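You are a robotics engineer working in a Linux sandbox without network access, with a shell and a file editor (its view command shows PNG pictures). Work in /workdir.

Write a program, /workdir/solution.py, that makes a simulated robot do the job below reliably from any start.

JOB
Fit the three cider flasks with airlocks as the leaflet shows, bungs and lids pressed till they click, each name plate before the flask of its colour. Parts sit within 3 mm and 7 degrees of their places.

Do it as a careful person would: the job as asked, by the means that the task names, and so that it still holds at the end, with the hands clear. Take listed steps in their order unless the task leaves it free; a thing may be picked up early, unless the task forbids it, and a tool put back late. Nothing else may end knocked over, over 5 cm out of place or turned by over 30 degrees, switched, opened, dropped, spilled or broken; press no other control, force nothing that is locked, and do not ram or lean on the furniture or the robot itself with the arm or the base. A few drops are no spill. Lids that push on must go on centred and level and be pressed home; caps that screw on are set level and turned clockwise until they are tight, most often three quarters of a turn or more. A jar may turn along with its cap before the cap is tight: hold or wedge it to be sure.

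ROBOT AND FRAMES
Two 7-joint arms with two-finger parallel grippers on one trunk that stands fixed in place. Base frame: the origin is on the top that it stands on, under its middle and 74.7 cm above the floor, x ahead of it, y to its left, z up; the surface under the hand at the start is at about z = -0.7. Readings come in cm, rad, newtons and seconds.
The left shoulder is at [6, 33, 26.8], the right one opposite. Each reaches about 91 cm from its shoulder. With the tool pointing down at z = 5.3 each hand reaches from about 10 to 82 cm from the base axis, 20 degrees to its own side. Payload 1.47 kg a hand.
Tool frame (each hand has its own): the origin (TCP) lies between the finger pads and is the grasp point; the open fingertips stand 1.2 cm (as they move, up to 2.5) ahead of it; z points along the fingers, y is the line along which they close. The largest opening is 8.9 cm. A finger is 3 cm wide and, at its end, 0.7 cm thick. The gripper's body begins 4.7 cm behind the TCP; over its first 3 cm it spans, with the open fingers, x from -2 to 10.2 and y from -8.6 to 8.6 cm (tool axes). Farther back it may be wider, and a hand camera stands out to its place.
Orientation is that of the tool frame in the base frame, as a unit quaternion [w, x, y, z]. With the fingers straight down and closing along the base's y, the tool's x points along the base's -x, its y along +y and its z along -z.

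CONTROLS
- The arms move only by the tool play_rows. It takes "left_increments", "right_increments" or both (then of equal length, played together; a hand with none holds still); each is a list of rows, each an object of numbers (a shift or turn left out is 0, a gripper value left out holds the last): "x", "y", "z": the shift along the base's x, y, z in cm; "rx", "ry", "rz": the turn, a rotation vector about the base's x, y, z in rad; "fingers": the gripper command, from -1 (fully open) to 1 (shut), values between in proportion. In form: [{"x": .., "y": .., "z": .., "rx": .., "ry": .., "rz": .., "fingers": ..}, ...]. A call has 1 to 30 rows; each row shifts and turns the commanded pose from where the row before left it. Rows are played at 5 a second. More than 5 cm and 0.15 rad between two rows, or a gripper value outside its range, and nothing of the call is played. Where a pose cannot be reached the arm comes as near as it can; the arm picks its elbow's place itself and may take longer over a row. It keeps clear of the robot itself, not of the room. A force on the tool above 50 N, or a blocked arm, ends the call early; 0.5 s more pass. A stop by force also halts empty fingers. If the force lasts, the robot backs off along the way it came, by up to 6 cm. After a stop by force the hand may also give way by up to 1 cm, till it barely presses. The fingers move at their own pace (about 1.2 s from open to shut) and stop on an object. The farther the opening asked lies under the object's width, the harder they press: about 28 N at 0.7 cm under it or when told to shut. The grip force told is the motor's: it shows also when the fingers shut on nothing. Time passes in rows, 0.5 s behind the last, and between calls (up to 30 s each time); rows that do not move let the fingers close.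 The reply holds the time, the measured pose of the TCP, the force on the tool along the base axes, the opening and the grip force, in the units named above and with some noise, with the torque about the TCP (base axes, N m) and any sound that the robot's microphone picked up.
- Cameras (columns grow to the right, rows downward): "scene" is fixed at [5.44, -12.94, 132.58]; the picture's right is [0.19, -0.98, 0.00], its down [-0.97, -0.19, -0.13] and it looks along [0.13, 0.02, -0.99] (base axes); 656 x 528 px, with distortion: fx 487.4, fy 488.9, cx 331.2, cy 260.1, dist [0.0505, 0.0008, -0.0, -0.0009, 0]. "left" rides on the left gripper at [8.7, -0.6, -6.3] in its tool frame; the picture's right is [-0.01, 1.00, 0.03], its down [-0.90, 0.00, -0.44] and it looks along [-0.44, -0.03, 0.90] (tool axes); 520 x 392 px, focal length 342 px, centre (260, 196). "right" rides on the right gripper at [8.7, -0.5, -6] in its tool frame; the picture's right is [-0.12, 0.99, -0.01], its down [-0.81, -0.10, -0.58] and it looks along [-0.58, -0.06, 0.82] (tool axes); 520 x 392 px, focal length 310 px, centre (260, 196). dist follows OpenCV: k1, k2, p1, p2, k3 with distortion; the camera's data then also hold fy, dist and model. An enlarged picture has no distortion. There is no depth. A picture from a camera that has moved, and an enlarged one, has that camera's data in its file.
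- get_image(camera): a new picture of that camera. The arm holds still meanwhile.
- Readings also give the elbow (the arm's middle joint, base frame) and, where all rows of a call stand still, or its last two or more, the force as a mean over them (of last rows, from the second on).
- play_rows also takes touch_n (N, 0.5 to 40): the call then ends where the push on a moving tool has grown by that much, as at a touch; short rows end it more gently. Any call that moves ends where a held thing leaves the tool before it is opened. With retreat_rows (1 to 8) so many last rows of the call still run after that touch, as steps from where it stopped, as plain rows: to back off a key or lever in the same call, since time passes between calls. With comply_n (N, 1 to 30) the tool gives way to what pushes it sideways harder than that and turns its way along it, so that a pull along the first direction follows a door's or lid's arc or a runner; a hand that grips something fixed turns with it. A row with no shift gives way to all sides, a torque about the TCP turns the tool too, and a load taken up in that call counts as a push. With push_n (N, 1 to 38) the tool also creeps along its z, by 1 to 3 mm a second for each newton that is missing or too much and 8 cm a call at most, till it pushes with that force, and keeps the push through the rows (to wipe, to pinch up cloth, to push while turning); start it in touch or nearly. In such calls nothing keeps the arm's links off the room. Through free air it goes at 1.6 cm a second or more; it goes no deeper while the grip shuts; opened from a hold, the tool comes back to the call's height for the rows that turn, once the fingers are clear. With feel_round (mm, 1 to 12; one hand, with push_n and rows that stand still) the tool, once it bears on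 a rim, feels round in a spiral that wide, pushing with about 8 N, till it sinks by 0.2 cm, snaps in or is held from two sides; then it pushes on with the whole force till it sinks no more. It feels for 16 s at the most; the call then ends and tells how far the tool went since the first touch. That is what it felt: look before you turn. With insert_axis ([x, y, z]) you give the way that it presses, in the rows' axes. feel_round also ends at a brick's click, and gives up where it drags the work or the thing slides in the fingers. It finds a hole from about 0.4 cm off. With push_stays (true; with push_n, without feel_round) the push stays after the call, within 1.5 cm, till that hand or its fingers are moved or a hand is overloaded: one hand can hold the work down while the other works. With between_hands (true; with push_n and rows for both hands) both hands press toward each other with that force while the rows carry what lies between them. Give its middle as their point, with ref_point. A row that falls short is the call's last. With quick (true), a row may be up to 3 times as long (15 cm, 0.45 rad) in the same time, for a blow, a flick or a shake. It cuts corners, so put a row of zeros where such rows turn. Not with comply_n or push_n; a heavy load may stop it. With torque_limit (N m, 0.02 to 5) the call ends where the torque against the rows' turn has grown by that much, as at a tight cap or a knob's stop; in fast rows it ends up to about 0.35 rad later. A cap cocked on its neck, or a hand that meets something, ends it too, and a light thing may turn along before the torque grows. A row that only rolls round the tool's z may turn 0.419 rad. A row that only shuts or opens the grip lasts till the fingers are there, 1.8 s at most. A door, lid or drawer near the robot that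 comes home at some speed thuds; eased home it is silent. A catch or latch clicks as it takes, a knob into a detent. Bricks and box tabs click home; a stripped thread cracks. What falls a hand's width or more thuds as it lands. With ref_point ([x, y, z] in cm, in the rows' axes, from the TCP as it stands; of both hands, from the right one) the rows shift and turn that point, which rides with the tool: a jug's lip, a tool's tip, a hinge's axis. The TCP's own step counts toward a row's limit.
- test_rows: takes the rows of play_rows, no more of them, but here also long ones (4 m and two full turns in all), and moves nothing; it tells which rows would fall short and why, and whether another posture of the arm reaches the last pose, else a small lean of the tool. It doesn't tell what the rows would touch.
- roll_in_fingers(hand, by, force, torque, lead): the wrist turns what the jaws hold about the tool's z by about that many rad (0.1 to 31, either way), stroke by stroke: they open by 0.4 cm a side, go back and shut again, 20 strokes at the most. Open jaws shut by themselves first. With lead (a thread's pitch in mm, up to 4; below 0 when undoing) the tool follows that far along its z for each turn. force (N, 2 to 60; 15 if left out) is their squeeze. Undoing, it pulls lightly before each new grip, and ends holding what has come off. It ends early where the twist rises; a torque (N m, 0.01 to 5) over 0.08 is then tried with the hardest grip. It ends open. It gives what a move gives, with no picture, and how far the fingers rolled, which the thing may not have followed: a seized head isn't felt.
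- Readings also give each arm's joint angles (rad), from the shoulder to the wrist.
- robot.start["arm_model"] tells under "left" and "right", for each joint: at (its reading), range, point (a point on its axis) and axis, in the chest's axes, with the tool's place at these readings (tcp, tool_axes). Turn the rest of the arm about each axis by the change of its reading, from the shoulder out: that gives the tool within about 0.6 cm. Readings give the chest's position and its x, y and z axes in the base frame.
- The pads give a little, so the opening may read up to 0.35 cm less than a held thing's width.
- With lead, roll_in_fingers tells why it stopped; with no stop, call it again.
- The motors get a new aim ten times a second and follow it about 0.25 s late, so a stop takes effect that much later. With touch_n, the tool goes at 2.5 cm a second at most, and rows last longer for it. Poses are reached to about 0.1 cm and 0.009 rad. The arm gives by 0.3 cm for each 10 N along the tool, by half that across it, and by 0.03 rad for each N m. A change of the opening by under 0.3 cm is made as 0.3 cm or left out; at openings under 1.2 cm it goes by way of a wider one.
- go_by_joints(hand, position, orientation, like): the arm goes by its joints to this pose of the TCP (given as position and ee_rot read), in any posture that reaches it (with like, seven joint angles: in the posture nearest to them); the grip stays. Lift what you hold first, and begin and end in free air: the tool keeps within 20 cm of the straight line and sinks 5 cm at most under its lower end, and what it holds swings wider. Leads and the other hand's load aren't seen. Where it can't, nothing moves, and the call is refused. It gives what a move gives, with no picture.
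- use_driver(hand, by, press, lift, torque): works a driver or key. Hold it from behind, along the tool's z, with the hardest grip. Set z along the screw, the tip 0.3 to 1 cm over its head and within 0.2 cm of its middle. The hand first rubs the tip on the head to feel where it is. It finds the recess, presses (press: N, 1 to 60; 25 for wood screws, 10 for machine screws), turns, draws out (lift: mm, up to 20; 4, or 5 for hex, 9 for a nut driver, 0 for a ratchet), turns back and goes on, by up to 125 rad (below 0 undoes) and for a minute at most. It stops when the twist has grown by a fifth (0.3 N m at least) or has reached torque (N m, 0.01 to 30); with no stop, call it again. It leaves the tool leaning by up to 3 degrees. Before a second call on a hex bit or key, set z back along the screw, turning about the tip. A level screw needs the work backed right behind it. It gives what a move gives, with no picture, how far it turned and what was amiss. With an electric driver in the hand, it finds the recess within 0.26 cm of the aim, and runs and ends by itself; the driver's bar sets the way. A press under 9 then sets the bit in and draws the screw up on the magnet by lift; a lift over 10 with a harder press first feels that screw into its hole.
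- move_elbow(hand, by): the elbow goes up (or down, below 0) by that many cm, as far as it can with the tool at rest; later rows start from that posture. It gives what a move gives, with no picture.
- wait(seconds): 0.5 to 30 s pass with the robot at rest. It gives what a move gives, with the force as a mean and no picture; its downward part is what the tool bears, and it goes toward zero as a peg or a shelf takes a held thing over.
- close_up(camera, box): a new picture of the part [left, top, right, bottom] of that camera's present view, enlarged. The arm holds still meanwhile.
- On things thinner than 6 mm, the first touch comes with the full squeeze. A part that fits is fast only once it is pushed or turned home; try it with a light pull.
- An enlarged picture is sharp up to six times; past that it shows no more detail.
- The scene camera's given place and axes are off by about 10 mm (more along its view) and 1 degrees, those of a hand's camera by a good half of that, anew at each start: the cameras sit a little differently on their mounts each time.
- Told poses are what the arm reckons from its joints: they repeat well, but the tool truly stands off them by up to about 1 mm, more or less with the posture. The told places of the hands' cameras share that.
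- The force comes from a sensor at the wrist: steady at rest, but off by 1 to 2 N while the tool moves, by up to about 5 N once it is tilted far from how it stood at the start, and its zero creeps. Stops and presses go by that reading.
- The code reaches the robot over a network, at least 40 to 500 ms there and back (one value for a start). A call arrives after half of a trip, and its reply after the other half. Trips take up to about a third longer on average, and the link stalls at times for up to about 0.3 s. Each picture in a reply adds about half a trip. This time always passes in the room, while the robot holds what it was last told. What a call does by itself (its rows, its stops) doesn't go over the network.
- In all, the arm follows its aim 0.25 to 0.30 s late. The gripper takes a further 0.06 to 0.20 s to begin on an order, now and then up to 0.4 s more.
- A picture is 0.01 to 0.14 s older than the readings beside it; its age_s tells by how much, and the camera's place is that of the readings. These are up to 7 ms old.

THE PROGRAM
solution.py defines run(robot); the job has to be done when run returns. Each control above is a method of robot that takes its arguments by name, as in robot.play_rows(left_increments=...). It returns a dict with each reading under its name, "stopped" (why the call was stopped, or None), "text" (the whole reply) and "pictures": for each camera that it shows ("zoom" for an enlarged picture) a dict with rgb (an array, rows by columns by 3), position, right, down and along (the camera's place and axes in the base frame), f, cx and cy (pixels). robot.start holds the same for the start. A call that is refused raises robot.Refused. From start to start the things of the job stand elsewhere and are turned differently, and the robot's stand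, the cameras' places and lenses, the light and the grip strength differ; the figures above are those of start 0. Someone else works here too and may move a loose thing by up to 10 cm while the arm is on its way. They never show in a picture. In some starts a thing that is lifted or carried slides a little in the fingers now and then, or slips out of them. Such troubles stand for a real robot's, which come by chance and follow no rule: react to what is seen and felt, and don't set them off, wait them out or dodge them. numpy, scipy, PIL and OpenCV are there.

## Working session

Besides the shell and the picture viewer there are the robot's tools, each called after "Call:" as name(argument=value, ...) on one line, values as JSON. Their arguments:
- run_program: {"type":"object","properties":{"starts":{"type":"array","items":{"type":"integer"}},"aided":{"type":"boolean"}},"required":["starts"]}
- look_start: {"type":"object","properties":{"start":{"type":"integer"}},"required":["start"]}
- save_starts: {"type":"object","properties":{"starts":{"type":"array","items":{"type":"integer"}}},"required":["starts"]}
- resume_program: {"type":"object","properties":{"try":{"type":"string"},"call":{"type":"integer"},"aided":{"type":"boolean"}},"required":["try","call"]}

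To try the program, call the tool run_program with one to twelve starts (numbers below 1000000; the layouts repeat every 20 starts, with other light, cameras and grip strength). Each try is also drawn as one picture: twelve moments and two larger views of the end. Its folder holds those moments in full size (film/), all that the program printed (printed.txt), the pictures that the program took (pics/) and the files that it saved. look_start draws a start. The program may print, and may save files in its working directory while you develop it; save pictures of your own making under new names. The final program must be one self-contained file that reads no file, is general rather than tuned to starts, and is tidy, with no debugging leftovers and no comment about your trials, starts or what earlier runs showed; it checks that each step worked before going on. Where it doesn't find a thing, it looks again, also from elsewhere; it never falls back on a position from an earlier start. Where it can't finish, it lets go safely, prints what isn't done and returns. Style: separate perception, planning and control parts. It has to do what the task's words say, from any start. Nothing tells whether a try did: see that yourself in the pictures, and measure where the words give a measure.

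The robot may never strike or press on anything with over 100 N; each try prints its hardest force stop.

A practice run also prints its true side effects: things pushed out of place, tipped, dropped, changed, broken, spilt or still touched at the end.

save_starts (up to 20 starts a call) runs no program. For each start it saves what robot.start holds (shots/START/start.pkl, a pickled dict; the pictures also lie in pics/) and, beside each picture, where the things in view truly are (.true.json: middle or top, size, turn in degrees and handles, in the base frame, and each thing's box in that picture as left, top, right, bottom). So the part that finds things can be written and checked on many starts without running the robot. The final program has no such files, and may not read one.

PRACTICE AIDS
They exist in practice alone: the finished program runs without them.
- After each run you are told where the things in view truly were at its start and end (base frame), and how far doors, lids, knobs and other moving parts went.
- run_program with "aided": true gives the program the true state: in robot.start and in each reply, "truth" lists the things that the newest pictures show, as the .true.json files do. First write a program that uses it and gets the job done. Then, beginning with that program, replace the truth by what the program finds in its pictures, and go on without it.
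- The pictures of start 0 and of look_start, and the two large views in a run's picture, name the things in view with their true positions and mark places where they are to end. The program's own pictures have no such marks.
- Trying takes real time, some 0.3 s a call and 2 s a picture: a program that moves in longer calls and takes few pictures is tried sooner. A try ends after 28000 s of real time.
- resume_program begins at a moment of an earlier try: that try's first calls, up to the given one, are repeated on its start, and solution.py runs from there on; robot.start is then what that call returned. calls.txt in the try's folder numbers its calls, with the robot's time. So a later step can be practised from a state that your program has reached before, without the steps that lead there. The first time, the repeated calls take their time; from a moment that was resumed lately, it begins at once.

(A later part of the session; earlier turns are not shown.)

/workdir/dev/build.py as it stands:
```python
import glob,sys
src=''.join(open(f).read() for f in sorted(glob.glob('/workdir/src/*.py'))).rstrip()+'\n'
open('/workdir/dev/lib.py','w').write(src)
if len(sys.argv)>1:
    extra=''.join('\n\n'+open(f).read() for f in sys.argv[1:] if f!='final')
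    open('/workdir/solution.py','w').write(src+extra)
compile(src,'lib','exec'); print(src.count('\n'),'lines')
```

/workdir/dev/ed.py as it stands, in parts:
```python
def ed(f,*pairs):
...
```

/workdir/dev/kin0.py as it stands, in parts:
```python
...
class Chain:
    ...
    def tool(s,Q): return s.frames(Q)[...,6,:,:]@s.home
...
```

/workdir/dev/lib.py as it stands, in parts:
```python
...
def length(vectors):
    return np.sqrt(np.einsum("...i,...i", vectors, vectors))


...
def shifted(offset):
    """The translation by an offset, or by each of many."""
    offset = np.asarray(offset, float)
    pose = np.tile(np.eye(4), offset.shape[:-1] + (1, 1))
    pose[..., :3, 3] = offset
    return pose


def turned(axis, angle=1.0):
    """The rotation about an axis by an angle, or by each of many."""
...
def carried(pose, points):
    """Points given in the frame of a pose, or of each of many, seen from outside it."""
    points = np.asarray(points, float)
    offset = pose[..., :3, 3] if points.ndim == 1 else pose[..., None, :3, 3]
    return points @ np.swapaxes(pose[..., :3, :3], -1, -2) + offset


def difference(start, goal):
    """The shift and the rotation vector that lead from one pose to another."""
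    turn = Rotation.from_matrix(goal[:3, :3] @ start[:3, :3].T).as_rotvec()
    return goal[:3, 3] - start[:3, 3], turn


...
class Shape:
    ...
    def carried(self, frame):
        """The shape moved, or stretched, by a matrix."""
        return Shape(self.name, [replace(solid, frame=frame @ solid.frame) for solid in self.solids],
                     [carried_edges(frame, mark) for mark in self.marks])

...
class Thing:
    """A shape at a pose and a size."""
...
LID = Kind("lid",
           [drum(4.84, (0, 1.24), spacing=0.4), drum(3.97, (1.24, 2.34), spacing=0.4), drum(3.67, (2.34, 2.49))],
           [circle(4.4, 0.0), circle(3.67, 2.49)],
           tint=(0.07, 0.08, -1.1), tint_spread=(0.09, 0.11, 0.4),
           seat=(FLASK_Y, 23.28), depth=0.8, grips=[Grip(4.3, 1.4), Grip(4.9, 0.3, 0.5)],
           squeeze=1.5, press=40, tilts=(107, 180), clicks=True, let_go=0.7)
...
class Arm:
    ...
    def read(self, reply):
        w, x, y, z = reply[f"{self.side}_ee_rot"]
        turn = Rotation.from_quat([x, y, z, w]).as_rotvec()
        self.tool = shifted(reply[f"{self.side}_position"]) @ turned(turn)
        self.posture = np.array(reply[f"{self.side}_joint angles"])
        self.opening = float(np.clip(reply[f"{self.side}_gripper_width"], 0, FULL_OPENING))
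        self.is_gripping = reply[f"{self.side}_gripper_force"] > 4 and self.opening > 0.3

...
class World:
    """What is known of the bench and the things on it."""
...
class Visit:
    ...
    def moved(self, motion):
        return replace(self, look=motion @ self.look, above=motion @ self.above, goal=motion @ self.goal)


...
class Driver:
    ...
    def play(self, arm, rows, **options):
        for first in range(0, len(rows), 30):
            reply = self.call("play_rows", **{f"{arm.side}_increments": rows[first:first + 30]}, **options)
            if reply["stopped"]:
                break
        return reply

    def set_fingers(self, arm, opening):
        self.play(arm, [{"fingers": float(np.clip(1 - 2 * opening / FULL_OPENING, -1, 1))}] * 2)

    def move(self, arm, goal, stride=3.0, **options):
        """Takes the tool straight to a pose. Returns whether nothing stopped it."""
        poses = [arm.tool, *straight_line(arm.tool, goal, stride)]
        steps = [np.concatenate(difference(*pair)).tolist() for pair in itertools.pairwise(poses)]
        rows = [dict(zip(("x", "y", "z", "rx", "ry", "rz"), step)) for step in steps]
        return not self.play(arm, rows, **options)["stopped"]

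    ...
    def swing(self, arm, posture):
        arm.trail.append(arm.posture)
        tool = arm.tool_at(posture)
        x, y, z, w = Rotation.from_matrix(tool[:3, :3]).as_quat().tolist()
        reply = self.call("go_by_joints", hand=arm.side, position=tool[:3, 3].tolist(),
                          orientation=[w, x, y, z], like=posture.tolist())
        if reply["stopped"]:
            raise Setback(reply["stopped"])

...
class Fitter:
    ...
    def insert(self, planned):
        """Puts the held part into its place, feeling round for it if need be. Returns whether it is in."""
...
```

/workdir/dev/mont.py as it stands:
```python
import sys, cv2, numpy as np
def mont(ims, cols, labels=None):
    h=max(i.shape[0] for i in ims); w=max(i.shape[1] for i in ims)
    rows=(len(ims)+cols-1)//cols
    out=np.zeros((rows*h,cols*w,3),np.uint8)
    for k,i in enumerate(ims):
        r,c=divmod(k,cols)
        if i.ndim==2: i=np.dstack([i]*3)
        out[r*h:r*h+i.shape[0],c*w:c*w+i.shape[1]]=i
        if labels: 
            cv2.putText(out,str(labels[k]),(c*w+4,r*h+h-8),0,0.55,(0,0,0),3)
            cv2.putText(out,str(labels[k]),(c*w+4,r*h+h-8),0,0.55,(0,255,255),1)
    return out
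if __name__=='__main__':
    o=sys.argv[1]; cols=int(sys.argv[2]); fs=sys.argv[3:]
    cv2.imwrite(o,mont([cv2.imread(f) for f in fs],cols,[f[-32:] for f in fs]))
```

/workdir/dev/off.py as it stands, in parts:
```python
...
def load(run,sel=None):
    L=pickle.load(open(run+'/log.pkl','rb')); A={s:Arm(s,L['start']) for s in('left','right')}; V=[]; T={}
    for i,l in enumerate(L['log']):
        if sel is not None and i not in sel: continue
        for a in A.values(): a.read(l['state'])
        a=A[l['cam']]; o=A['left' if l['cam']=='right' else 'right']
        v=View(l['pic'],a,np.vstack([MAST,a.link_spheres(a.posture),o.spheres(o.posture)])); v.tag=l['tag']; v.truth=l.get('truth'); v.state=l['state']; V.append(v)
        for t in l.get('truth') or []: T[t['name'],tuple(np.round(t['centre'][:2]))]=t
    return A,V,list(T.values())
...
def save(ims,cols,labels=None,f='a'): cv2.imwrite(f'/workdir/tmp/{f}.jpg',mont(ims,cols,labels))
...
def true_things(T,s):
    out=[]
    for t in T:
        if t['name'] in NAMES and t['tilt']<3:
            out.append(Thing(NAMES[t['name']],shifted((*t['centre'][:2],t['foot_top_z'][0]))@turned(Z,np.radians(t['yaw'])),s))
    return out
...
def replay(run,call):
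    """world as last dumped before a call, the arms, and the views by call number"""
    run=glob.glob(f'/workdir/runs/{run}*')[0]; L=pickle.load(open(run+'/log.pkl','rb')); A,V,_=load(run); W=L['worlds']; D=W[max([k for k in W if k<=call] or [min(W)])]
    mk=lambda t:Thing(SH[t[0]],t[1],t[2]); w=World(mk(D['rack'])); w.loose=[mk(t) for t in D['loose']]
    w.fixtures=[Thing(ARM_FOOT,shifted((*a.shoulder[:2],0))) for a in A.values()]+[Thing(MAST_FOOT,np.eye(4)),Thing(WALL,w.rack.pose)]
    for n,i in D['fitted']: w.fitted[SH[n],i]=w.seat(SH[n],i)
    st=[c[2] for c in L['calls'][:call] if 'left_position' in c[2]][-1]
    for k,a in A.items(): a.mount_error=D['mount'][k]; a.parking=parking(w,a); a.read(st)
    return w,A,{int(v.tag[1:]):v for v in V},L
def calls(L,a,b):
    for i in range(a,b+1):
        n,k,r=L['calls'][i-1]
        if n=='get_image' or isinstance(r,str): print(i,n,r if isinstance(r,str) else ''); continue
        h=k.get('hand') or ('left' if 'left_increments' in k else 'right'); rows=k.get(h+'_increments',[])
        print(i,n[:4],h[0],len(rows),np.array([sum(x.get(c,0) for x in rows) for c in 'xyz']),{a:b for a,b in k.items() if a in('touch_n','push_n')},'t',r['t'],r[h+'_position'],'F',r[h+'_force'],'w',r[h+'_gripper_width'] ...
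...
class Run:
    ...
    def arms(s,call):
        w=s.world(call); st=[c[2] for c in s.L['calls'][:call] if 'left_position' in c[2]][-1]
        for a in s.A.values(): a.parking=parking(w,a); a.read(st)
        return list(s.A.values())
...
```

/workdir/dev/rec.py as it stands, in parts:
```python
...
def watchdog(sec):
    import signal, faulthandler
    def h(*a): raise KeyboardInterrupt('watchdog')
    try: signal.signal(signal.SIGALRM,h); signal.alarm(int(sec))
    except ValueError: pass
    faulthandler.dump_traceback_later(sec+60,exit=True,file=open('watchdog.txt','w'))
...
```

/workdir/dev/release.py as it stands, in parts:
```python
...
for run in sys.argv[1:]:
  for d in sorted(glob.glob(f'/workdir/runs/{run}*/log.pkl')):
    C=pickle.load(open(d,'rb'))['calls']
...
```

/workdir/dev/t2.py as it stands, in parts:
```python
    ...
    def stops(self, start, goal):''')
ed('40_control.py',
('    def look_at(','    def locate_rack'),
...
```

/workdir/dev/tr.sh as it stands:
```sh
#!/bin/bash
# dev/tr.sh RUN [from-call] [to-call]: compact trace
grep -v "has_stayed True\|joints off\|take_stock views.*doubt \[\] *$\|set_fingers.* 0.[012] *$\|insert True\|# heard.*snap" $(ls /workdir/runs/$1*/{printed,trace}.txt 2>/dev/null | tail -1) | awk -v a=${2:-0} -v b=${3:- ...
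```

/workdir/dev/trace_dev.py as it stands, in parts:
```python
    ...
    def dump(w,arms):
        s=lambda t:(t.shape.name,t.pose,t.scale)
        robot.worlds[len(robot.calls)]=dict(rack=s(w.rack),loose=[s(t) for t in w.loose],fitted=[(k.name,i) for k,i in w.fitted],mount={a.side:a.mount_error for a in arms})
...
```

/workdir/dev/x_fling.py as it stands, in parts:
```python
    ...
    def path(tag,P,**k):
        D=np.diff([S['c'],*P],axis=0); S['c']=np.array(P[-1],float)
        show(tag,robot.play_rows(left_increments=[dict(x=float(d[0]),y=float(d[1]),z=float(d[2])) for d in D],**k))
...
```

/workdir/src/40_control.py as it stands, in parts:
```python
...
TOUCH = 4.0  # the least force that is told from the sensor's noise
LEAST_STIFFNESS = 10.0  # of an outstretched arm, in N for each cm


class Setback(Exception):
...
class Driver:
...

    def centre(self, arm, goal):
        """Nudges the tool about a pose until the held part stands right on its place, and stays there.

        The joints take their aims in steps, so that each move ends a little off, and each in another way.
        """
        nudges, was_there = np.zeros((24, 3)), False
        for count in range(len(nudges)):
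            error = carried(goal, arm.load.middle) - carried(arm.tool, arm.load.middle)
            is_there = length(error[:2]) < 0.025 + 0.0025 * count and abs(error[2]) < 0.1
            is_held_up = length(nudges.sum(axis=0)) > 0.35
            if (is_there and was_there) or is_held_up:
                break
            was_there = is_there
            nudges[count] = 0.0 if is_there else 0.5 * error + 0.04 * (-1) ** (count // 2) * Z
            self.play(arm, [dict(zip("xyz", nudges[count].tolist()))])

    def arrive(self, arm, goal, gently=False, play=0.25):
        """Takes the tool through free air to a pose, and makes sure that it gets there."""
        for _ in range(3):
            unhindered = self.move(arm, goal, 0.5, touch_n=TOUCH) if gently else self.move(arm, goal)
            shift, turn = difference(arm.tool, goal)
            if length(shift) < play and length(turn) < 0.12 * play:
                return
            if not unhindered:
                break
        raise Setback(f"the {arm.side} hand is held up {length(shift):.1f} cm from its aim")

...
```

```bash
cd /workdir/dev; cat > t9.py <<'E'
from off import *
np.set_printoptions(formatter={'float':lambda x:'%+.2f'%x})
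rows=[]
def rot(q): w,x,y,z=q; return Rotation.from_quat([x,y,z,w])
for run in sys.argv[1:]:
  for d in sorted(glob.glob(f'/workdir/runs/{run}*')):
    try: L=pickle.load(open(d+'/log.pkl','rb'))
    except Exception: continue
    C=L['calls']; cmd={}
    for i,(n,k,r) in enumerate(C):
        if not isinstance(r,dict): continue
        if n=='go_by_joints': h=k['hand']; cmd[h]=[np.array(r[h+'_position']),rot(r[h+'_ee_rot']),[],np.subtract(k['position'],r[h+'_position'])]
        if n!='play_rows': continue
        h='left' if 'left_increments' in k else 'right'
        if h not in cmd: continue
        R_=k[h+'_increments']
        for x in R_:
            cmd[h][0]=cmd[h][0]+[x.get(c,0) for c in 'xyz']; cmd[h][1]=Rotation.from_rotvec([x.get(c,0) for c in ('rx','ry','rz')])*cmd[h][1]
        if r['stopped']: del cmd[h]; continue
        cmd[h][2].append((np.array(r[h+'_position'])-cmd[h][0],100*(rot(r[h+'_ee_rot'])*cmd[h][1].inv()).as_rotvec()))
        if 'fingers' in R_[0] and C[i-1][0]==n and len(C[i-1][1].get(h+'_increments',[]))==1 and 'rx' not in C[i-1][1][h+'_increments'][0]:
            rows.append((*cmd[h][2][-2],*cmd[h][2][-1],cmd[h][3]))
M=np.array(rows); np.save('/workdir/data/resid.npy',M)
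for name,res in (('measured',M[:,0]),('requested',M[:,0]-M[:,4])):
    j=(M[:,2]-M[:,0]).ravel(); e=res.ravel(); print(name,'sd',e.std().round(3))
    for lo in np.arange(-.09,.09,.02):
        m=(e>=lo)&(e<lo+.02); print('  %+.2f'%(lo+.01),m.sum(),(j[m]>.05).sum(),(j[m]<-.05).sum())
j=(M[:,3]-M[:,1]).ravel(); e=M[:,1].ravel()
for lo in np.arange(-.9,.9,.2):
        m=(e>=lo)&(e<lo+.2); print('rot %+.2f'%(lo+.1),m.sum(),(j[m]>.45).sum(),(j[m]<-.45).sum())
E
python t9.py 042 043 044 045 046 051 054
```

```text
measured sd 0.067
  -0.08 31 3 0
  -0.06 67 4 2
  -0.04 64 4 1
  -0.02 72 1 1
  +0.00 82 2 2
  +0.02 99 1 3
  +0.04 74 2 3
  +0.06 62 2 1
  +0.08 47 0 9
requested sd 0.046
  -0.08 27 6 0
  -0.06 35 2 0
  -0.04 76 7 0
  -0.02 104 2 1
  +0.00 137 3 6
  +0.02 120 1 2
  +0.04 86 2 2
  +0.06 66 1 8
  +0.08 40 0 8
rot -0.80 22 6 0
rot -0.60 41 4 0
rot -0.40 94 3 0
rot -0.20 143 8 0
rot +0.00 150 0 2
rot +0.20 134 0 3
rot +0.40 83 0 4
rot +0.60 44 0 2
rot +0.80 13 0 3
```

```bash
cd /workdir/dev; cat > t9.py <<'E'
from off import *
rows=[]
for run in sys.argv[1:]:
  for d in sorted(glob.glob(f'/workdir/runs/{run}*')):
    try: L=pickle.load(open(d+'/log.pkl','rb'))
    except Exception: continue
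    C=L['calls']; cmd={}; last={}
    for i,(n,k,r) in enumerate(C):
        if not isinstance(r,dict): continue
        if n=='go_by_joints': h=k['hand']; cmd[h]=[np.array(k['position']),np.array(r[h+'_position']),np.zeros(3)]; last[h]=r
        if n!='play_rows': continue
        h='left' if 'left_increments' in k else 'right'
        if h not in cmd: continue
        R_=k[h+'_increments']
        for x in R_: cmd[h][2]=cmd[h][2]+[x.get(c,0) for c in 'xyz']
        if r['stopped']: del cmd[h]; continue
        if 'fingers' in R_[0] and r[h+'_gripper_force']<3 and abs(r[h+'_gripper_width']-last[h][h+'_gripper_width'])>.2:
            rows.append((*cmd[h],last[h][h+'_position'],r[h+'_position']))
        last[h]=r
np.save('/workdir/data/resid.npy',np.array(rows))
E
python t9.py 039 042 043 044 045 046 051 054; cat > t8.py <<'E'
import numpy as np
M=np.load('/workdir/data/resid.npy'); moved=np.abs(M[:,2]).max(1)>0
print(len(M),moved.sum(),'jumps unmoved',(np.abs(M[~moved,4]-M[~moved,3])>.06).mean(),'moved',(np.abs(M[moved,4]-M[moved,3])>.06).mean())
M=M[moved]; j=(M[:,4]-M[:,3]).ravel(); J=np.abs(j)>.06; print(J.sum())
for name,v in (('sum',M[:,2]),('abs',M[:,0]+M[:,2]),('sum+',M[:,2]+M[:,0]-M[:,1]),('meas',M[:,3])):
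    qs=np.linspace(.07,.14,70001); z=np.array([np.exp(2j*np.pi*v.ravel()[J]/q).mean() for q in qs]); b=np.argmax(abs(z)); print(name,qs[b],abs(z[b]).round(2),(np.angle(z[b])/2/np.pi).round(2))
e=(M[:,3]-M[:,0]-M[:,2]).ravel()
for lo in np.arange(-.11,.11,.02):
    m=(e>=lo)&(e<lo+.02); print('  %+.2f'%(lo+.01),m.sum(),(j[m]>.06).sum(),(j[m]<-.06).sum())
E
python t8.py
```

```text
808 519 jumps unmoved 0.29411764705882354 moved 0.06101477199743096
95
sum 0.07200300000000001 0.26 -0.46
abs 0.084846 0.29 -0.04
sum+ 0.082959 0.28 0.31
meas 0.12408500000000001 0.26 0.38
  -0.10 26 6 0
  -0.08 47 8 0
  -0.06 91 4 0
  -0.04 167 11 1
  -0.02 240 5 2
  +0.00 289 5 7
  +0.02 248 2 4
  +0.04 182 4 4
  +0.06 138 0 13
  +0.08 75 0 8
  +0.10 27 0 2
```

```bash
cd /workdir; cat > dev/x_jump.py <<'E'
def run(robot):
    import sys,pickle; sys.path.insert(0,'/workdir/dev')
    from rec import watchdog
    watchdog(900); rng=np.random.default_rng(1); out=[]
    class D(Driver):
        n=0
        def call(s,c,**k):
            r=getattr(robot,c)(**k); s.n+=1
            for a in s.arms: a.read(r)
            return r
        def centre2(self, arm, goal):
            aim, lags, was_there = np.zeros(3), [], False
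            for count in range(26):
                lags.append(arm.tool[:3, 3] - aim)
                error = carried(goal, arm.load.middle) - carried(arm.tool, arm.load.middle)
                is_there = count > 1 and length(error[:2]) < 0.02 + 0.0025 * count and abs(error[2]) < 0.1
                if (is_there and was_there) or length(aim) > 0.35: break
                was_there = is_there
                if count < 2: nudge = np.copysign(.1 / 3, error)
                elif is_there: nudge = lags[-1] - (np.min(lags, axis=0) + np.max(lags, axis=0)) / 2
                else: nudge = 0.5 * error + 0.04 * (-1) ** (count // 2) * Z
                aim += nudge
                self.play(arm, [dict(zip("xyz", nudge.tolist()))])
            return np.array(lags)
    d=D(robot,World()); homes=[shifted(-8*Z)@a.tool for a in d.arms]
    for a in d.arms: a.load=Thing(LID,shifted(3.8*Z)@turned(Y,np.pi)); d.set_fingers(a,4.2)
    try:
        for t in range(50):
            a=d.arms[t%2]; goal=shifted(rng.normal(0,1,3))@homes[t%2]; d.move(a,goal); n=d.n; lags=d.centre2(a,goal); n=d.n-n
            e=lambda:carried(a.tool,a.load.middle)-carried(goal,a.load.middle)
            e0=e(); T=a.tool; d.set_fingers(a,9.1-a.opening); out.append((n,e0,e(),lags,difference(T,a.tool)))
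    finally:
        pickle.dump(out,open('jump.pkl','wb'))
        print('calls',np.mean([o[0] for o in out]),max(o[0] for o in out)); J=np.array([length((o[2]-o[1])[:2]) for o in out]); print('jumps',len(J),(J>.03).sum(),(J>.06).sum())
        print(np.sort([length(o[1][:2]) for o in out]).round(2)[-12:],np.sort([length(o[2][:2]) for o in out]).round(2)[-12:])
E
python dev/build.py dev/x_jump.py
```

```text
2550 lines
```

Call:
run_program(starts=[0], aided=true)

```text
start 0: the program ran to its end; ended at 445 s after 477 calls; force stops 0; side effects: none; picture: runs/058_start0/film.png
truly, at the start (base frame, cm): airlock cup middle [12.2, 18.9, 3.5], turned -90.0 degrees; airlock bell middle [51.8, -4.0, 1.3], turned 164.0 degrees; red name plate middle [46.0, -51.7, 2.4], turned 125.0 degrees; airlock cup middle [20.2, 29.0, 3.5], turned -64.0 degrees; airlock bell middle [20.0, 3.9, 1.3], turned 67.0 degrees; yellow name plate middle [50.8, -58.5, 2.4], turned 124.0 degrees; airlock cup middle [40.7, 14.2, 3.5], turned -90.0 degrees; airlock bell middle [47.5, -73.9, 1.3], turned -82.0 degrees; green name plate middle [55.7, -65.3, 2.4], turned 125.0 degrees; rubber bung middle [44.6, 23.0, 0.9], turned 4.0 degrees; airlock lid middle [61.2, -28.2, 0.6], turned 39.0 degrees; rubber bung middle [50.4, 15.3, 0.9], turned -137.0 degrees; airlock lid middle [39.5, 5.9, 0.6], turned 137.0 degrees; rubber bung middle [65.4, -35.5, 0.9], turned 60.0 degrees; airlock lid middle [63.3, -53.7, 0.6], turned -141.0 degrees; airlock rest middle [28.9, 11.3, 0.8], turned -80.0 degrees
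truly, at the end (base frame, cm): airlock cup middle [12.2, 18.9, 3.5], turned -90.0 degrees; airlock bell middle [51.8, -4.0, 1.3], turned 164.0 degrees; red name plate middle [46.0, -51.7, 2.4], turned 125.0 degrees; airlock cup middle [20.2, 29.0, 3.5], turned -64.0 degrees; airlock bell middle [20.0, 3.9, 1.3], turned 67.0 degrees; yellow name plate middle [50.8, -58.5, 2.4], turned 124.0 degrees; airlock cup middle [40.7, 14.2, 3.5], turned -90.0 degrees; airlock bell middle [47.5, -73.9, 1.3], turned -82.0 degrees; green name plate middle [55.7, -65.3, 2.4], turned 125.0 degrees; rubber bung middle [44.6, 23.0, 0.9], turned 4.0 degrees; airlock lid middle [61.2, -28.2, 0.6], turned 39.0 degrees; rubber bung middle [50.4, 15.3, 0.9], turned -137.0 degrees; airlock lid middle [39.5, 5.9, 0.6], turned 137.0 degrees; rubber bung middle [65.4, -35.5, 0.9], turned 60.0 degrees; airlock lid middle [63.3, -53.7, 0.6], turned -141.0 degrees; airlock rest middle [28.9, 11.3, 0.8], turned -80.0 degrees
calls 7.5 16
jumps 50 0 0
[0.03 0.04 0.04 0.04 0.04 0.04 0.04 0.04 0.04 0.04 0.05 0.05] [0.03 0.04 0.04 0.04 0.04 0.04 0.04 0.04 0.04 0.05 0.05 0.05]
```

```bash
cd /workdir/dev; cat > e1.py <<'E'
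from ed import ed
ed('40_control.py',('    def centre(self, arm, goal):','    def arrive(self'),'''    def centre(self, arm, goal):
        """Nudges the tool about a pose until the held part stands right on its place, and stays there.

        The tool follows its aim in steps, which each end a little differently. The first nudges find out where
        these are taken. The aim is left half way between two, or the tool would step aside as the fingers open.
        """
        aim, lags, was_there = np.zeros(3), [], False
        for count in range(26):
            lags.append(arm.tool[:3, 3] - aim)
            error = carried(goal, arm.load.middle) - carried(arm.tool, arm.load.middle)
            is_there = count > 1 and length(error[:2]) < 0.02 + 0.0025 * count and abs(error[2]) < TOOL_STEP
            is_held_up = length(aim) > 4 * TOOL_STEP
            if (is_there and was_there) or is_held_up:
                break
            if count <= 1:
                nudge = np.copysign(TOOL_STEP / 3, error)
            elif is_there:
                nudge = lags[-1] - (np.min(lags, axis=0) + np.max(lags, axis=0)) / 2
            else:
                nudge = 0.5 * error + 0.4 * TOOL_STEP * (-1) ** (count // 2) * Z
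            aim, was_there = aim + nudge, is_there
            self.play(arm, [dict(zip("xyz", nudge.tolist()))])

''','''LEAST_STIFFNESS = 10.0  # of an outstretched arm, in N for each cm
''','''LEAST_STIFFNESS = 10.0  # of an outstretched arm, in N for each cm
TOOL_STEP = 0.1  # the least by which the tool moves along an axis
''')
E
python e1.py; cd ..; python dev/build.py; cd dev; ./tr.sh 051_start215 408 440; python cc.py 051_start215 424 438 | cut -c1-250;  ./tr.sh 051_start210 450 485; python cc.py 051_start210 468 483 | cut -c1-250; cat centre_cases.py centre_test.py
```

```text
2558 lines
 408 678 follow_up lid@[43.45 -3.05 1.06]/0 err[0.05 0.05 0.06]/0 s1.00 l0.60
 413 686 set_fingers 3.00 -> 4.32 27.8 
 420 696 find_held moved [0.01 0.14 0.02] 0.1deg err[0.12 0.01 0.02]/1 
 420 696 rack_offset [0.06 0.08 0.] 
 432 708 centre [-0.01 0. 0.04] 
 437 717 sink 40 -> -0.11 c4 
 437 717 press_home None c4 
424 play r [-0.04, -0.02, 0.03] n1 tNone [ 35.22 -26.92  29.14] F [0.1, 0.3, -0.4] w 4.32  bell[35.2, -26.6, 23.7]/0 cup[35.3, -26.7, 21.2]/0 bung[35.2, -26.7, 18.3]/0 lid[35.1, -26.6, 26.2]/0
425 play r [0.02, -0.01, -0.1] n1 tNone [ 35.24 -27.03  29.02] F [0.5, 0.4, -0.3] w 4.32  bell[35.2, -26.6, 23.7]/0 cup[35.3, -26.7, 21.2]/0 bung[35.2, -26.7, 18.3]/0 lid[35.1, -26.7, 26.1]/0
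426 play r [0.01, 0.04, -0.04] n1 tNone [ 35.21 -26.89  28.93] F [0.3, 0.3, -0.4] w 4.32  bell[35.2, -26.6, 23.7]/0 cup[35.3, -26.7, 21.2]/0 bung[35.2, -26.7, 18.3]/0 lid[35.1, -26.6, 26.0]/0
427 play r [0.03, -0.03, 0.08] n1 tNone [ 35.34 -26.93  29.02] F [0.3, 0.1, -0.6] w 4.32  bell[35.2, -26.6, 23.7]/0 cup[35.3, -26.7, 21.2]/0 bung[35.2, -26.7, 18.3]/0 lid[35.2, -26.6, 26.1]/0
428 play r [-0.04, -0.01, 0.04] n1 tNone [ 35.23 -27.02  29.13] F [0.6, 0.3, -0.4] w 4.32  bell[35.2, -26.6, 23.7]/0 cup[35.3, -26.7, 21.2]/0 bung[35.2, -26.7, 18.3]/0 lid[35.1, -26.7, 26.2]/0
429 play r [0.02, 0.04, -0.1] n1 tNone [ 35.25 -26.9   29.01] F [0.4, 0.4, -0.4] w 4.32  bell[35.2, -26.6, 23.7]/0 cup[35.3, -26.7, 21.2]/0 bung[35.2, -26.7, 18.3]/0 lid[35.1, -26.6, 26.1]/0
430 play r [0.01, -0.03, -0.04] n1 tNone [ 35.33 -27.02  28.89] F [0.3, 0.3, -0.3] w 4.32  bell[35.2, -26.6, 23.7]/0 cup[35.3, -26.7, 21.2]/0 bung[35.2, -26.7, 18.3]/0 lid[35.2, -26.7, 26.0]/0
431 play r [-0.03, 0.03, 0.1] n1 tNone [ 35.26 -26.95  29.09] F [0.3, 0.1, -0.3] w 4.32  bell[35.2, -26.6, 23.7]/0 cup[35.3, -26.7, 21.2]/0 bung[35.2, -26.7, 18.3]/0 lid[35.2, -26.6, 26.2]/0
432 play r [0.0, 0.0, 0.0] n1 tNone [ 35.25 -26.95  29.06] F [0.1, 0.1, -0.4] w 4.32  bell[35.2, -26.6, 23.7]/0 cup[35.3, -26.7, 21.2]/0 bung[35.2, -26.7, 18.3]/0 lid[35.1, -26.6, 26.2]/0
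433 play r [0, 0, 0] n2 tNone [ 35.25 -26.96  29.06] F [0.2, 0.0, -0.2] w 5.25  bell[35.0, -26.5, 23.7]/0 cup[35.2, -26.7, 21.2]/0 bung[35.2, -26.7, 18.3]/0 lid[35.2, -26.7, 25.5]/0
434 play r [0.0, 0.0, 1.69] n1 tNone [ 35.21 -26.94  30.71] F [0.1, 0.4, -0.3] w 5.25  bell[35.0, -26.5, 23.7]/0 cup[35.2, -26.7, 21.2]/0 bung[35.2, -26.7, 18.3]/0 lid[35.2, -26.7, 25.5]/0
435 play r [0, 0, 0] n2 tNone [ 35.22 -26.94  30.71] F [0.1, 0.3, -0.4] w 1.52  bell[35.0, -26.5, 23.7]/0 cup[35.2, -26.7, 21.2]/0 bung[35.2, -26.7, 18.3]/0 lid[35.2, -26.7, 25.5]/0
436 play r [-0.3, 0.99, 0.04] n1 tNone [ 34.97 -25.94  30.8 ] F [0.3, 0.0, -0.3] w 1.52  bell[35.0, -26.5, 23.7]/0 cup[35.2, -26.7, 21.2]/0 bung[35.2, -26.7, 18.3]/0 lid[35.2, -26.7, 25.5]/0
437 play r [0.0, 0.0, -5.65] n23 t40 [ 35.1  -25.94  29.44] F [-1.1, -0.1, 3.2] w 1.2 snap bell[35.1, -26.5, 23.7]/0 cup[35.3, -26.7, 21.2]/0 bung[35.2, -26.7, 18.3]/0 lid[35.3, -26.7, 25.4]/0
438 play r [-0.13, 0.0, 1.36] n1 tNone [ 34.87 -25.95  30.66] F [0.2, 0.4, -0.2] w 1.52  bell[35.0, -26.5, 23.7]/0 cup[35.3, -26.7, 21.2]/0 bung[35.2, -26.7, 18.3]/0 lid[35.3, -26.7, 25.4]/0

 451 763 sink 40 -> -0.12 c4 
 451 763 press_home None c4 
 455 766 ==== left lid@[31.59 -17.6 0.77]/0 w4.0 tilt 0->0 seat True 
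 461 780 follow_up lid@[31.84 -17.64 0.77]/0 err[0.14 -0.14 0.07]/0 s1.00 l0.52
 466 789 set_fingers 2.50 -> 3.80 27.8 
 473 799 find_held moved [0.05 -0.13 0.13] 0.2deg err[0.11 0.01 -0.14]/0 
 473 799 rack_offset [0.15 0.02 -0.] 
 477 804 centre [0.01 -0.01 0.07] 
 482 812 sink 40 -> -0.07 c5 
 482 812 press_home None c5 
468 play l [-0.18, -0.2, 8.86] n3 tNone [ 31.62 -17.71  12.75] F [0.2, 0.1, -0.4] w 3.8  
469 play l [21.34, 20.02, 22.63] n13 tNone [52.94  2.23 35.26] F [0.4, 0.3, -0.2] w 3.8  lid[52.9, 2.4, 32.4]/0
470 go_b l  [45.34  1.41 35.27] F [0.4, 0.2, -0.1] w 3.8  bell[45.3, 1.5, 20.9]/0 cup[45.3, 1.6, 18.7]/0 bung[45.3, 1.5, 16.1]/0 lid[45.3, 1.6, 32.4]/0
471 play l [0.01, 0.02, -0.12] n1 tNone [45.41  1.38 35.16] F [0.7, -0.1, -0.6] w 3.8  bell[45.3, 1.5, 20.9]/0 cup[45.3, 1.6, 18.7]/0 bung[45.3, 1.5, 16.1]/0 lid[45.3, 1.5, 32.3]/0
472 play l [-0.06, 0.05, -7.41] n3 tNone [45.34  1.49 27.79] F [0.3, 0.1, -0.1] w 3.8  bell[45.3, 1.5, 20.9]/0 cup[45.3, 1.6, 18.7]/0 bung[45.3, 1.5, 16.1]/0 lid[45.3, 1.6, 25.0]/0
473 get_image
474 play l [0.09, -0.16, 0.34] n1 tNone [45.42  1.32 28.09] F [0.3, 0.2, -0.3] w 3.8  bell[45.3, 1.5, 20.9]/0 cup[45.3, 1.6, 18.7]/0 bung[45.3, 1.5, 16.1]/0 lid[45.4, 1.4, 25.2]/1
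475 play l [0.01, 0.01, -2.06] n6 t4.0 [45.46  1.32 26.1 ] F [0.4, 0.2, 0.1] w 3.8  bell[45.3, 1.5, 20.9]/0 cup[45.3, 1.6, 18.7]/0 bung[45.3, 1.5, 16.1]/0 lid[45.4, 1.4, 23.2]/1
476 play l [-0.01, 0.01, 0.0] n1 tNone [45.45  1.34 26.11] F [0.3, 0.2, 0.0] w 3.8  bell[45.3, 1.5, 20.9]/0 cup[45.3, 1.6, 18.7]/0 bung[45.3, 1.5, 16.1]/0 lid[45.4, 1.4, 23.2]/1
477 play l [0.0, 0.0, 0.0] n1 tNone [45.45  1.33 26.1 ] F [0.3, 0.3, 0.0] w 3.8  bell[45.3, 1.5, 20.9]/0 cup[45.3, 1.6, 18.7]/0 bung[45.3, 1.5, 16.1]/0 lid[45.4, 1.4, 23.2]/1
478 play l [0, 0, 0] n2 tNone [45.45  1.33 26.1 ] F [0.3, 0.2, 0.2] w 4.72  bell[45.4, 1.4, 20.9]/0 cup[45.3, 1.6, 18.7]/0 bung[45.3, 1.5, 16.1]/0 lid[45.3, 1.6, 22.5]/0
479 play l [0.0, 0.0, 1.19] n1 tNone [45.42  1.36 27.31] F [0.2, 0.3, -0.2] w 4.72  bell[45.4, 1.4, 20.9]/0 cup[45.3, 1.6, 18.7]/0 bung[45.3, 1.5, 16.1]/0 lid[45.3, 1.6, 22.5]/0
480 play l [0, 0, 0] n2 tNone [45.42  1.36 27.3 ] F [0.2, 0.2, -0.1] w 1.51  bell[45.4, 1.4, 20.9]/0 cup[45.3, 1.6, 18.7]/0 bung[45.3, 1.5, 16.1]/0 lid[45.3, 1.6, 22.5]/0
481 play l [-0.03, 0.03, -0.01] n1 tNone [45.42  1.36 27.29] F [0.2, 0.2, -0.2] w 1.51  bell[45.4, 1.4, 20.9]/0 cup[45.3, 1.6, 18.7]/0 bung[45.3, 1.5, 16.1]/0 lid[45.3, 1.6, 22.5]/0
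482 play l [0.0, 0.0, -5.6] n23 t40 [45.46  1.32 26.02] F [0.3, 0.4, 3.1] w 1.37 snap bell[45.4, 1.3, 20.9]/0 cup[45.4, 1.5, 18.7]/0 bung[45.3, 1.5, 16.1]/0 lid[45.4, 1.5, 22.3]/0
483 play l [-0.04, 0.04, 1.27] n1 tNone [45.34  1.45 27.01] F [0.3, 0.1, -0.3] w 1.4  bell[45.4, 1.3, 20.9]/0 cup[45.4, 1.5, 18.7]/0 bung[45.3, 1.5, 16.1]/0 lid[45.4, 1.5, 22.3]/0

"""collects the looks at held lids and bells over their cups, with the truth"""
from off import *
from held_test import cases
out=[]
for d in sorted(glob.glob('/workdir/runs/02[2-58]_*')+glob.glob('/workdir/runs/0[3-9]*')+glob.glob('/workdir/runs/029*')):
    run=d.split('/')[-1]
    try: R=Run(run)
    except Exception: continue
    if R.L['calls'][0][0]=='old' or not R.L['log'][0]['truth']: continue
    C=R.L['calls']
    for c,w,v,p,t,slide in cases(run):
        if p.shape not in (LID,BELL) or p.middle[2]<20: continue
        a=v.arm; offs=[]; cups=[]
        for j in range(c-3,c+1):
            r=C[j][2]
            if not isinstance(r,dict) or 'left_position' not in r or j<c-1 and 0: continue
            T=r.get('truth') or []; a.read(r)
            tt=[x for x in T if NAMES.get(x['name']) is p.shape and length(x['centre']-a.tool[:3,3])<4.5]
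            if tt: offs.append(carried(inverse(a.tool),tt[0]['centre']))
        offs.append(carried(inverse(v.tool),t))
        for j in range(c-1,min(c+6,len(C))):
            r=C[j][2]
            if isinstance(r,dict): cups+=[x['centre'] for x in r.get('truth') or [] if x['name']=='airlock cup' and length((x['centre']-p.middle)[:2])<2]
        if not cups: continue
        out.append(dict(run=run,c=c,prior=(p.shape.name,p.pose,p.scale),held=carried(v.tool,np.mean(offs,0)),cup=np.mean(cups,0),slide=slide))
pickle.dump(out,open('/workdir/data/centre.pkl','wb')); print(len(out))
from off import *
def each():
    R=None
    for D in pickle.load(open('/workdir/data/centre.pkl','rb')):
        if R is None or not R.dir.endswith(D['run']): R=Run(D['run'])
        w=R.world(D['c']); v=R.view(D['c']); p=Thing(SH[D['prior'][0]],*D['prior'][1:])
        i=min(range(3),key=lambda i:length((w.seat(CUP,i).middle-p.middle)[:2]))
        y=v.tool[:3,1]; y=unit(y*(1,1,0)); x=np.cross(y,-Z)
        yield D,w,v,p,i,np.array([x,y,Z]).T
def report(f):
    E={LID:[],BELL:[]}
    for D,w,v,p,i,A in each():
        held,cup=f(w,v,p,i); eh=(held.middle-D['held'])@A; ec=(cup.middle-D['cup'])@A; E[p.shape].append(np.r_[eh,ec,eh-ec])
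        print(D['run'][-3:],D['c'],p.shape.name[:3],v.arm.side[0],'tilt%3d'%np.degrees(np.arccos(-v.tool[2,2].clip(-1,1))),'held',eh,'cup',ec,'diff',eh-ec,'*'*int(length((eh-ec)[:2])/.05))
    for k,e in E.items(): e=np.array(e); print(k.name,'mean',e.mean(0).round(3),'\n    sd',e.std(0).round(3),'rms',np.sqrt((e[:,6:8]**2).sum(1).mean()).round(3))
def now(w,v,p,i):
    held=find_held(p,v); cup=w.seat(CUP,i); return held,replace(cup,pose=rack_offset(v,w,held)@cup.pose)
if __name__=='__main__': np.set_printoptions(precision=3,formatter={'float':lambda x:'%+.2f'%x}); report(now)
```

```bash
cd /workdir/dev; sed -i "s#glob.glob('/workdir/runs/02\[2-58\]_\*')+glob.glob('/workdir/runs/0\[3-9\]\*')+glob.glob('/workdir/runs/029\*')#glob.glob('/workdir/runs/04[3-6]_*')+glob.glob('/workdir/runs/05[14]_*')#" centre_cases.py; grep -n glob centre_cases.py; cat held_test.py | head -30; time python centre_cases.py; time python centre_test.py > ../tmp/ct.txt; grep '\*\*\*' ../tmp/ct.txt; tail -4 ../tmp/ct.txt
```

```text
5:for d in sorted(glob.glob('/workdir/runs/04[3-6]_*')+glob.glob('/workdir/runs/05[14]_*')):
"""re-runs the first find_held of each transfer; prior = true pick pose + logged follow_up error"""
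from off import *
def cases(run):
    R=Run(run); part=None
    for ln in R.txt.splitlines():
        m=re.match(r' *(\d+) +\d+ (\w+) (.*)',ln)
        if not m: continue
        c=int(m[1])
        if m[2]=='next_transfer': part=None; load=None
        if m[2]=='follow_up' and part is None:
            k,p,t=re.match(r'(.*?)@\[(.*?)\]/(\d+)',m[3]).groups(); k=SH[k]; p=np.array(p.split(),float); w=R.world(c)
            tt=[x for x in R.logs[c]['truth'] or [] if NAMES.get(x['name']) is k]
            if int(t) or not tt: part=False; continue
            part=thing_of(min(tt,key=lambda x:length(x['centre']-p)),w.rack.scale,w.table); true0=part.middle; part.pose=shifted(p-part.middle)@part.pose
        if m[2]=='set_fingers' and part and load is None:
            side='left' if 'left_increments' in R.L['calls'][c-1][1] else 'right'; a=R.A[side]; a.read(R.L['calls'][c-1][2])
            ih=inverse(a.tool)@part.pose; load=replace(part,pose=shifted(-replace(part,pose=ih).middle*Y)@ih); true0=carried(inverse(a.tool),true0)
        if m[2]=='find_held' and part and load:
            w=R.world(c); v=R.view(c); p=replace(load,pose=v.tool@load.pose); tt=[x for x in v.truth if NAMES.get(x['name']) is p.shape]; part=False
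            if tt: t=min(tt,key=lambda x:length(x['centre']-p.middle)); yield c,w,v,p,np.array(t['centre']),carried(inverse(v.tool),t['centre'])-true0
if __name__=='__main__':
  for run in sys.argv[1:]:
    for c,w,v,p,t,slide in cases(run):
        r=find_held(p,v); R3=v.tool[:3,:3]; e=(r.middle-t)@R3
        if length(e)>0.2 or length(slide[[0,2]])>0.2 or length(difference(p.pose,r.pose)[1])>.03: print(run,c,p.shape.name[:6],'true slide',slide[[0,2]],'moved',(r.middle-p.middle)@R3,round(np.degrees(length(difference(p.pose,r.pose)[1]))),'err',e)
214
210 473 lid l tilt  0 held [+0.02 -0.12 -0.09] cup [+0.23 -0.11 +0.05] diff [-0.21 -0.01 -0.14] ****
lid mean [-0.03 -0.01 -0.07 -0.01 -0.01 +0.00 -0.01 +0.00 -0.07] 
    sd [+0.07 +0.09 +0.10 +0.07 +0.08 +0.06 +0.05 +0.04 +0.07] rms 0.064
bell mean [-0.05 -0.02 -0.07 -0.03 -0.01 +0.00 -0.02 -0.00 -0.07] 
    sd [+0.07 +0.10 +0.10 +0.08 +0.09 +0.06 +0.04 +0.04 +0.07] rms 0.065
real	0m6.622s
user	0m5.328s
sys	0m1.319s

real	0m16.186s
user	0m16.026s
sys	0m0.328s
```

```bash
cd /workdir/dev; cat > t9.py <<'E'
from off import *
np.set_printoptions(formatter={'float':lambda x:'%+.2f'%x}); rows=[]
for run in sys.argv[1:]:
  for d in sorted(glob.glob(f'/workdir/runs/{run}*/log.pkl')):
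    C=pickle.load(open(d,'rb'))['calls']
    for i,(n,k,r) in enumerate(C):
        if n!='play_rows' or not isinstance(r,dict) or k.get('touch_n')!=40: continue
        h='left' if 'left_increments' in k else 'right'; p=np.array(r[h+'_position'])
        def tr(j): return {t['name'].split()[-1]:t for t in C[j][2].get('truth') or [] if length((t['centre']-p)[:2])<3 and t['centre'][2]>12}
        a,b=tr(i-1),tr(min(i+3,len(C)-1))
        if not {'cup','bell','lid','bung'}<=set(a)&set(b): continue
        m=p-C[i-1][2][h+'_position']; S=lambda x:np.subtract(b[x]['centre'],a[x]['centre'])[:2]
        e=lambda t,x:np.subtract(t['bell']['centre'],t[x]['centre'])[:2]
        rows.append((m[:2],S('bell'),S('cup'),S('lid'),e(a,'cup'),e(b,'cup'),e(b,'bung')))
        if length(S('bell'))>.12: print(d.split('start')[1][:3],i+1,m,S('bell'),S('cup'),S('lid'),r[h+'_force'],e(b,'cup'))
M=np.array(rows); print(len(M)); 
for j,n in enumerate('tcp bell cup lid before after vsbung'.split()): print(n,np.sqrt((M[:,j]**2).sum(1).mean()).round(3),np.bincount(np.int32(np.round(length(M[:,j])*10))))
print('slope',(M[:,0]*M[:,1]).sum()/(M[:,0]**2).sum())
E
python t9.py 039 041 042 043 044 045 046 051 054
```

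```text
125 486 [-0.07 -0.03 -1.27] [+0.10 -0.10] [+0.00 +0.00] [+0.10 +0.00] [-0.2, 0.4, 2.9] [+0.00 +0.00]
123 456 [+0.05 +0.02 -1.07] [+0.10 +0.10] [+0.00 +0.10] [+0.00 +0.10] [0.2, -0.1, -0.3] [+0.10 -0.10]
133 402 [+0.11 -0.02 -1.17] [-0.10 -0.10] [+0.00 -0.10] [+0.00 -0.10] [0.3, 0.8, 2.2] [+0.00 +0.00]
139 555 [+0.14 +0.05 -1.26] [-0.10 +0.10] [+0.00 +0.00] [+0.00 +0.10] [0.6, 0.1, 2.3] [-0.10 +0.00]
81/ 418 [+0.07 +0.01 -1.28] [+0.10 -0.10] [+0.10 -0.10] [+0.00 -0.10] [-1.6, -0.1, 2.8] [+0.00 +0.00]
217 510 [+0.05 -0.03 -1.23] [+0.10 +0.10] [+0.00 +0.00] [+0.00 +0.00] [0.1, -0.7, 1.9] [+0.00 +0.00]
219 558 [+0.12 -0.05 -1.29] [-0.10 -0.10] [+0.00 +0.00] [+0.00 +0.00] [-0.7, 1.3, 2.9] [+0.00 -0.10]
227 406 [+0.12 +0.03 -1.25] [-0.10 -0.10] [+0.00 -0.10] [+0.00 -0.10] [2.0, 2.5, 3.4] [+0.00 +0.10]
228 516 [+0.02 -0.02 -1.17] [+0.10 -0.10] [+0.00 -0.10] [+0.00 -0.10] [-0.5, -0.3, 2.1] [+0.10 +0.00]
237 602 [+0.18 +0.03 -1.16] [+0.10 +0.10] [+0.00 +0.00] [+0.00 +0.00] [0.9, 0.3, 3.0] [+0.00 +0.10]
238 392 [+0.06 +0.05 -1.04] [+0.10 +0.10] [+0.10 +0.00] [+0.10 +0.00] [-1.0, 0.9, 4.6] [+0.00 +0.20]
133
tcp 0.145 [17 78 29  5  4]
bell 0.078 [64 69]
cup 0.072 [72 61]
lid 0.077 [64 69]
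before 0.128 [41 76 10  3  3]
after 0.14 [30 78 18  3  4]
vsbung 0.145 [26 77 22  4  4]
slope 0.004317167937833284
```

```bash
cd /workdir/dev; cat > drops.py <<'E'
"""where and how dropped parts came to rest, and in which kind of call they left the fingers"""
from off import *
np.set_printoptions(formatter={'float':lambda x:'%.0f'%x})
for run in sys.argv[1:]:
  for d in sorted(glob.glob(f'/workdir/runs/{run}*/log.pkl')):
    C=pickle.load(open(d,'rb'))['calls']; held={}
    for i,(n,k,r) in enumerate(C):
        if not isinstance(r,dict) or 'left_position' not in r or n=='get_image': continue
        for h in('left','right'):
            p=np.array(r[h+'_position']); g=r[h+'_gripper_force']>4 and r[h+'_gripper_width']>.3
            if g and h not in held:
                T=[t for t in r.get('truth') or [] if length(t['centre']-p)<6]
                if T: held[h]=(min(T,key=lambda t:length(t['centre']-p)),r['t'],i)
            elif not g and h in held:
                t,t0,i0=held.pop(h)
                if n=='play_rows' and 'fingers' in k.get(h+'_increments',[{}])[0]: continue
                before={tuple(x['centre']) for c in C[:i0+1] if isinstance(c[2],dict) for x in c[2].get('truth') or [] if x['name']==t['name']}
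                after=[x for c in C[i+2:i+40] if isinstance(c[2],dict) for x in c[2].get('truth') or [] if x['name']==t['name'] and tuple(x['centre']) not in before]
                a=after[0] if after else None
                print(d.split('start')[1][:3],i+1,h[0],t['name'].replace('airlock ','').replace(' name',''),'from',np.array(t['centre'][:2]),n[:4],'+%d calls %.1f s'%(i-i0,r['t']-t0),'tool',p,'->',*((np.array(a['centre']),a['tilt'],'h%.1f'%np.ptp(a['foot_top_z'])) if a else ['?']))
E
python drops.py 02[2-58] 033 039 041 042 043 044 045 046 051 054
```

```text
102 122 r green plate from [32 -68] play +3 calls 5.1 s tool [34 -62 37] -> [39 -22 -0] 90 h0.8
106 263 l cup from [18 -16] go_b +4 calls 6.7 s tool [28 -25 43] -> [14 -26 2] 90 h4.8
108 94 r green plate from [39 -26] play +1 calls 1.3 s tool [39 -26 8] -> [40 -26 12] 0 h4.4
108 201 r green plate from [39 -26] go_b +106 calls 340.9 s tool [48 -58 49] -> [54 -26 0] 90 h0.7
109 50 r yellow plate from [61 -52] play +1 calls 0.8 s tool [61 -52 8] -> [62 -52 13] 0 h5.0
113 48 r yellow plate from [35 -26] play +3 calls 4.0 s tool [35 -26 37] -> [34 -26 3] 14 h4.9
113 406 l lid from [40 59] play +3 calls 5.0 s tool [40 59 36] -> [42 58 1] 0 h2.6
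122 75 r red plate from [38 -54] play +1 calls 0.8 s tool [38 -51 7] -> [39 -49 10] 0 h4.6
122 171 r rubber bung from [43 -8] play +3 calls 3.7 s tool [43 -9 29] -> [49 -8 2] 95 h4.5
128 302 r bell from [24 35] play +1 calls 1.1 s tool [24 34 6] -> [24 35 2] 0 h3.4
129 97 r red plate from [67 -59] play +6 calls 17.1 s tool [24 -14 15] -> [24 -24 0] 90 h0.8
132 532 r lid from [46 11] play +3 calls 4.7 s tool [46 11 35] -> [46 12 1] 0 h2.3
133 454 l lid from [47 -23] play +6 calls 10.7 s tool [35 10 30] -> [35 10 26] 0 h2.6
137 380 r bell from [50 -27] go_b +4 calls 7.0 s tool [33 -8 37] -> [39 0 0] 90 h3.0
137 509 l lid from [57 -14] play +3 calls 4.3 s tool [53 -11 23] -> [55 -12 0] 0 h2.4
137 534 r lid from [55 -12] go_b +4 calls 7.1 s tool [35 -20 36] -> [30 -46 0] 180 h2.4
139 278 l cup from [12 -17] play +3 calls 4.7 s tool [18 -16 30] -> [18 -16 3] 0 h7.9
139 335 r bell from [37 21] play +6 calls 10.0 s tool [30 -33 32] -> [51 -20 0] 90 h3.1
139 386 r bell from [51 -20] play +3 calls 4.8 s tool [53 -26 29] -> [57 -37 0] 89 h3.5
139 502 r lid from [49 -35] play +2 calls 2.1 s tool [49 -35 12] -> [52 -33 0] 0 h2.5
139 521 r lid from [52 -33] play +2 calls 2.2 s tool [52 -33 12] -> [52 -32 0] 0 h2.5
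81/ 434 l lid from [46 -3] play +3 calls 4.0 s tool [47 -3 29] -> [50 -6 0] 0 h2.3
96/ 319 r bell from [13 4] play +1 calls 1.4 s tool [13 5 6] -> [12 5 0] 90 h3.0
201 98 r green plate from [20 4] play +3 calls 4.1 s tool [19 4 32] -> [34 -5 -0] 90 h0.8
201 275 l cup from [56 42] play +3 calls 3.6 s tool [56 43 27] -> [67 40 1] 90 h4.1
203 309 r bell from [19 9] play +2 calls 2.6 s tool [20 11 15] -> [21 17 1] 90 h3.5
211 282 l cup from [46 10] play +1 calls 1.2 s tool [46 10 7] -> [46 10 13] 1 h7.9
211 404 r bell from [75 -9] play +9 calls 18.2 s tool [24 -3 30] -> [24 -2 23] 0 h3.7
211 457 r lid from [44 -13] play +3 calls 5.4 s tool [43 -13 36] -> [43 -14 1] 0 h2.5
212 619 r lid from [46 11] go_b +4 calls 6.6 s tool [37 -21 38] -> [65 -24 1] 0 h2.3
219 50 r yellow plate from [6 -74] play +3 calls 5.6 s tool [33 -73 37] -> [29 -97 -0] 90 h0.8
219 70 r yellow plate from [29 -97] go_b +4 calls 7.3 s tool [46 -73 34] -> [46 -76 -0] 90 h0.8
220 59 r yellow plate from [51 -58] go_b +4 calls 11.9 s tool [30 -24 37] -> [32 -40 2] 90 h0.9
221 80 l red plate from [26 7] go_b +4 calls 8.1 s tool [52 36 36] -> [50 40 -0] 90 h0.8
224 331 r bell from [45 20] play +3 calls 5.6 s tool [39 11 37] -> [13 36 1] 89 h2.7
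230 91 r red plate from [45 11] play +2 calls 1.3 s tool [43 11 7] -> [45 11 4] 0 h4.3
237 48 r yellow plate from [34 -67] go_b +5 calls 11.9 s tool [25 -17 37] -> [16 10 2] 90 h4.7
237 465 l lid from [45 -3] play +3 calls 4.7 s tool [46 -3 34] -> [53 5 0] 0 h2.4
237 558 r lid from [21 -45] play +2 calls 2.4 s tool [24 -46 12] -> [23 -46 0] 0 h2.4
```

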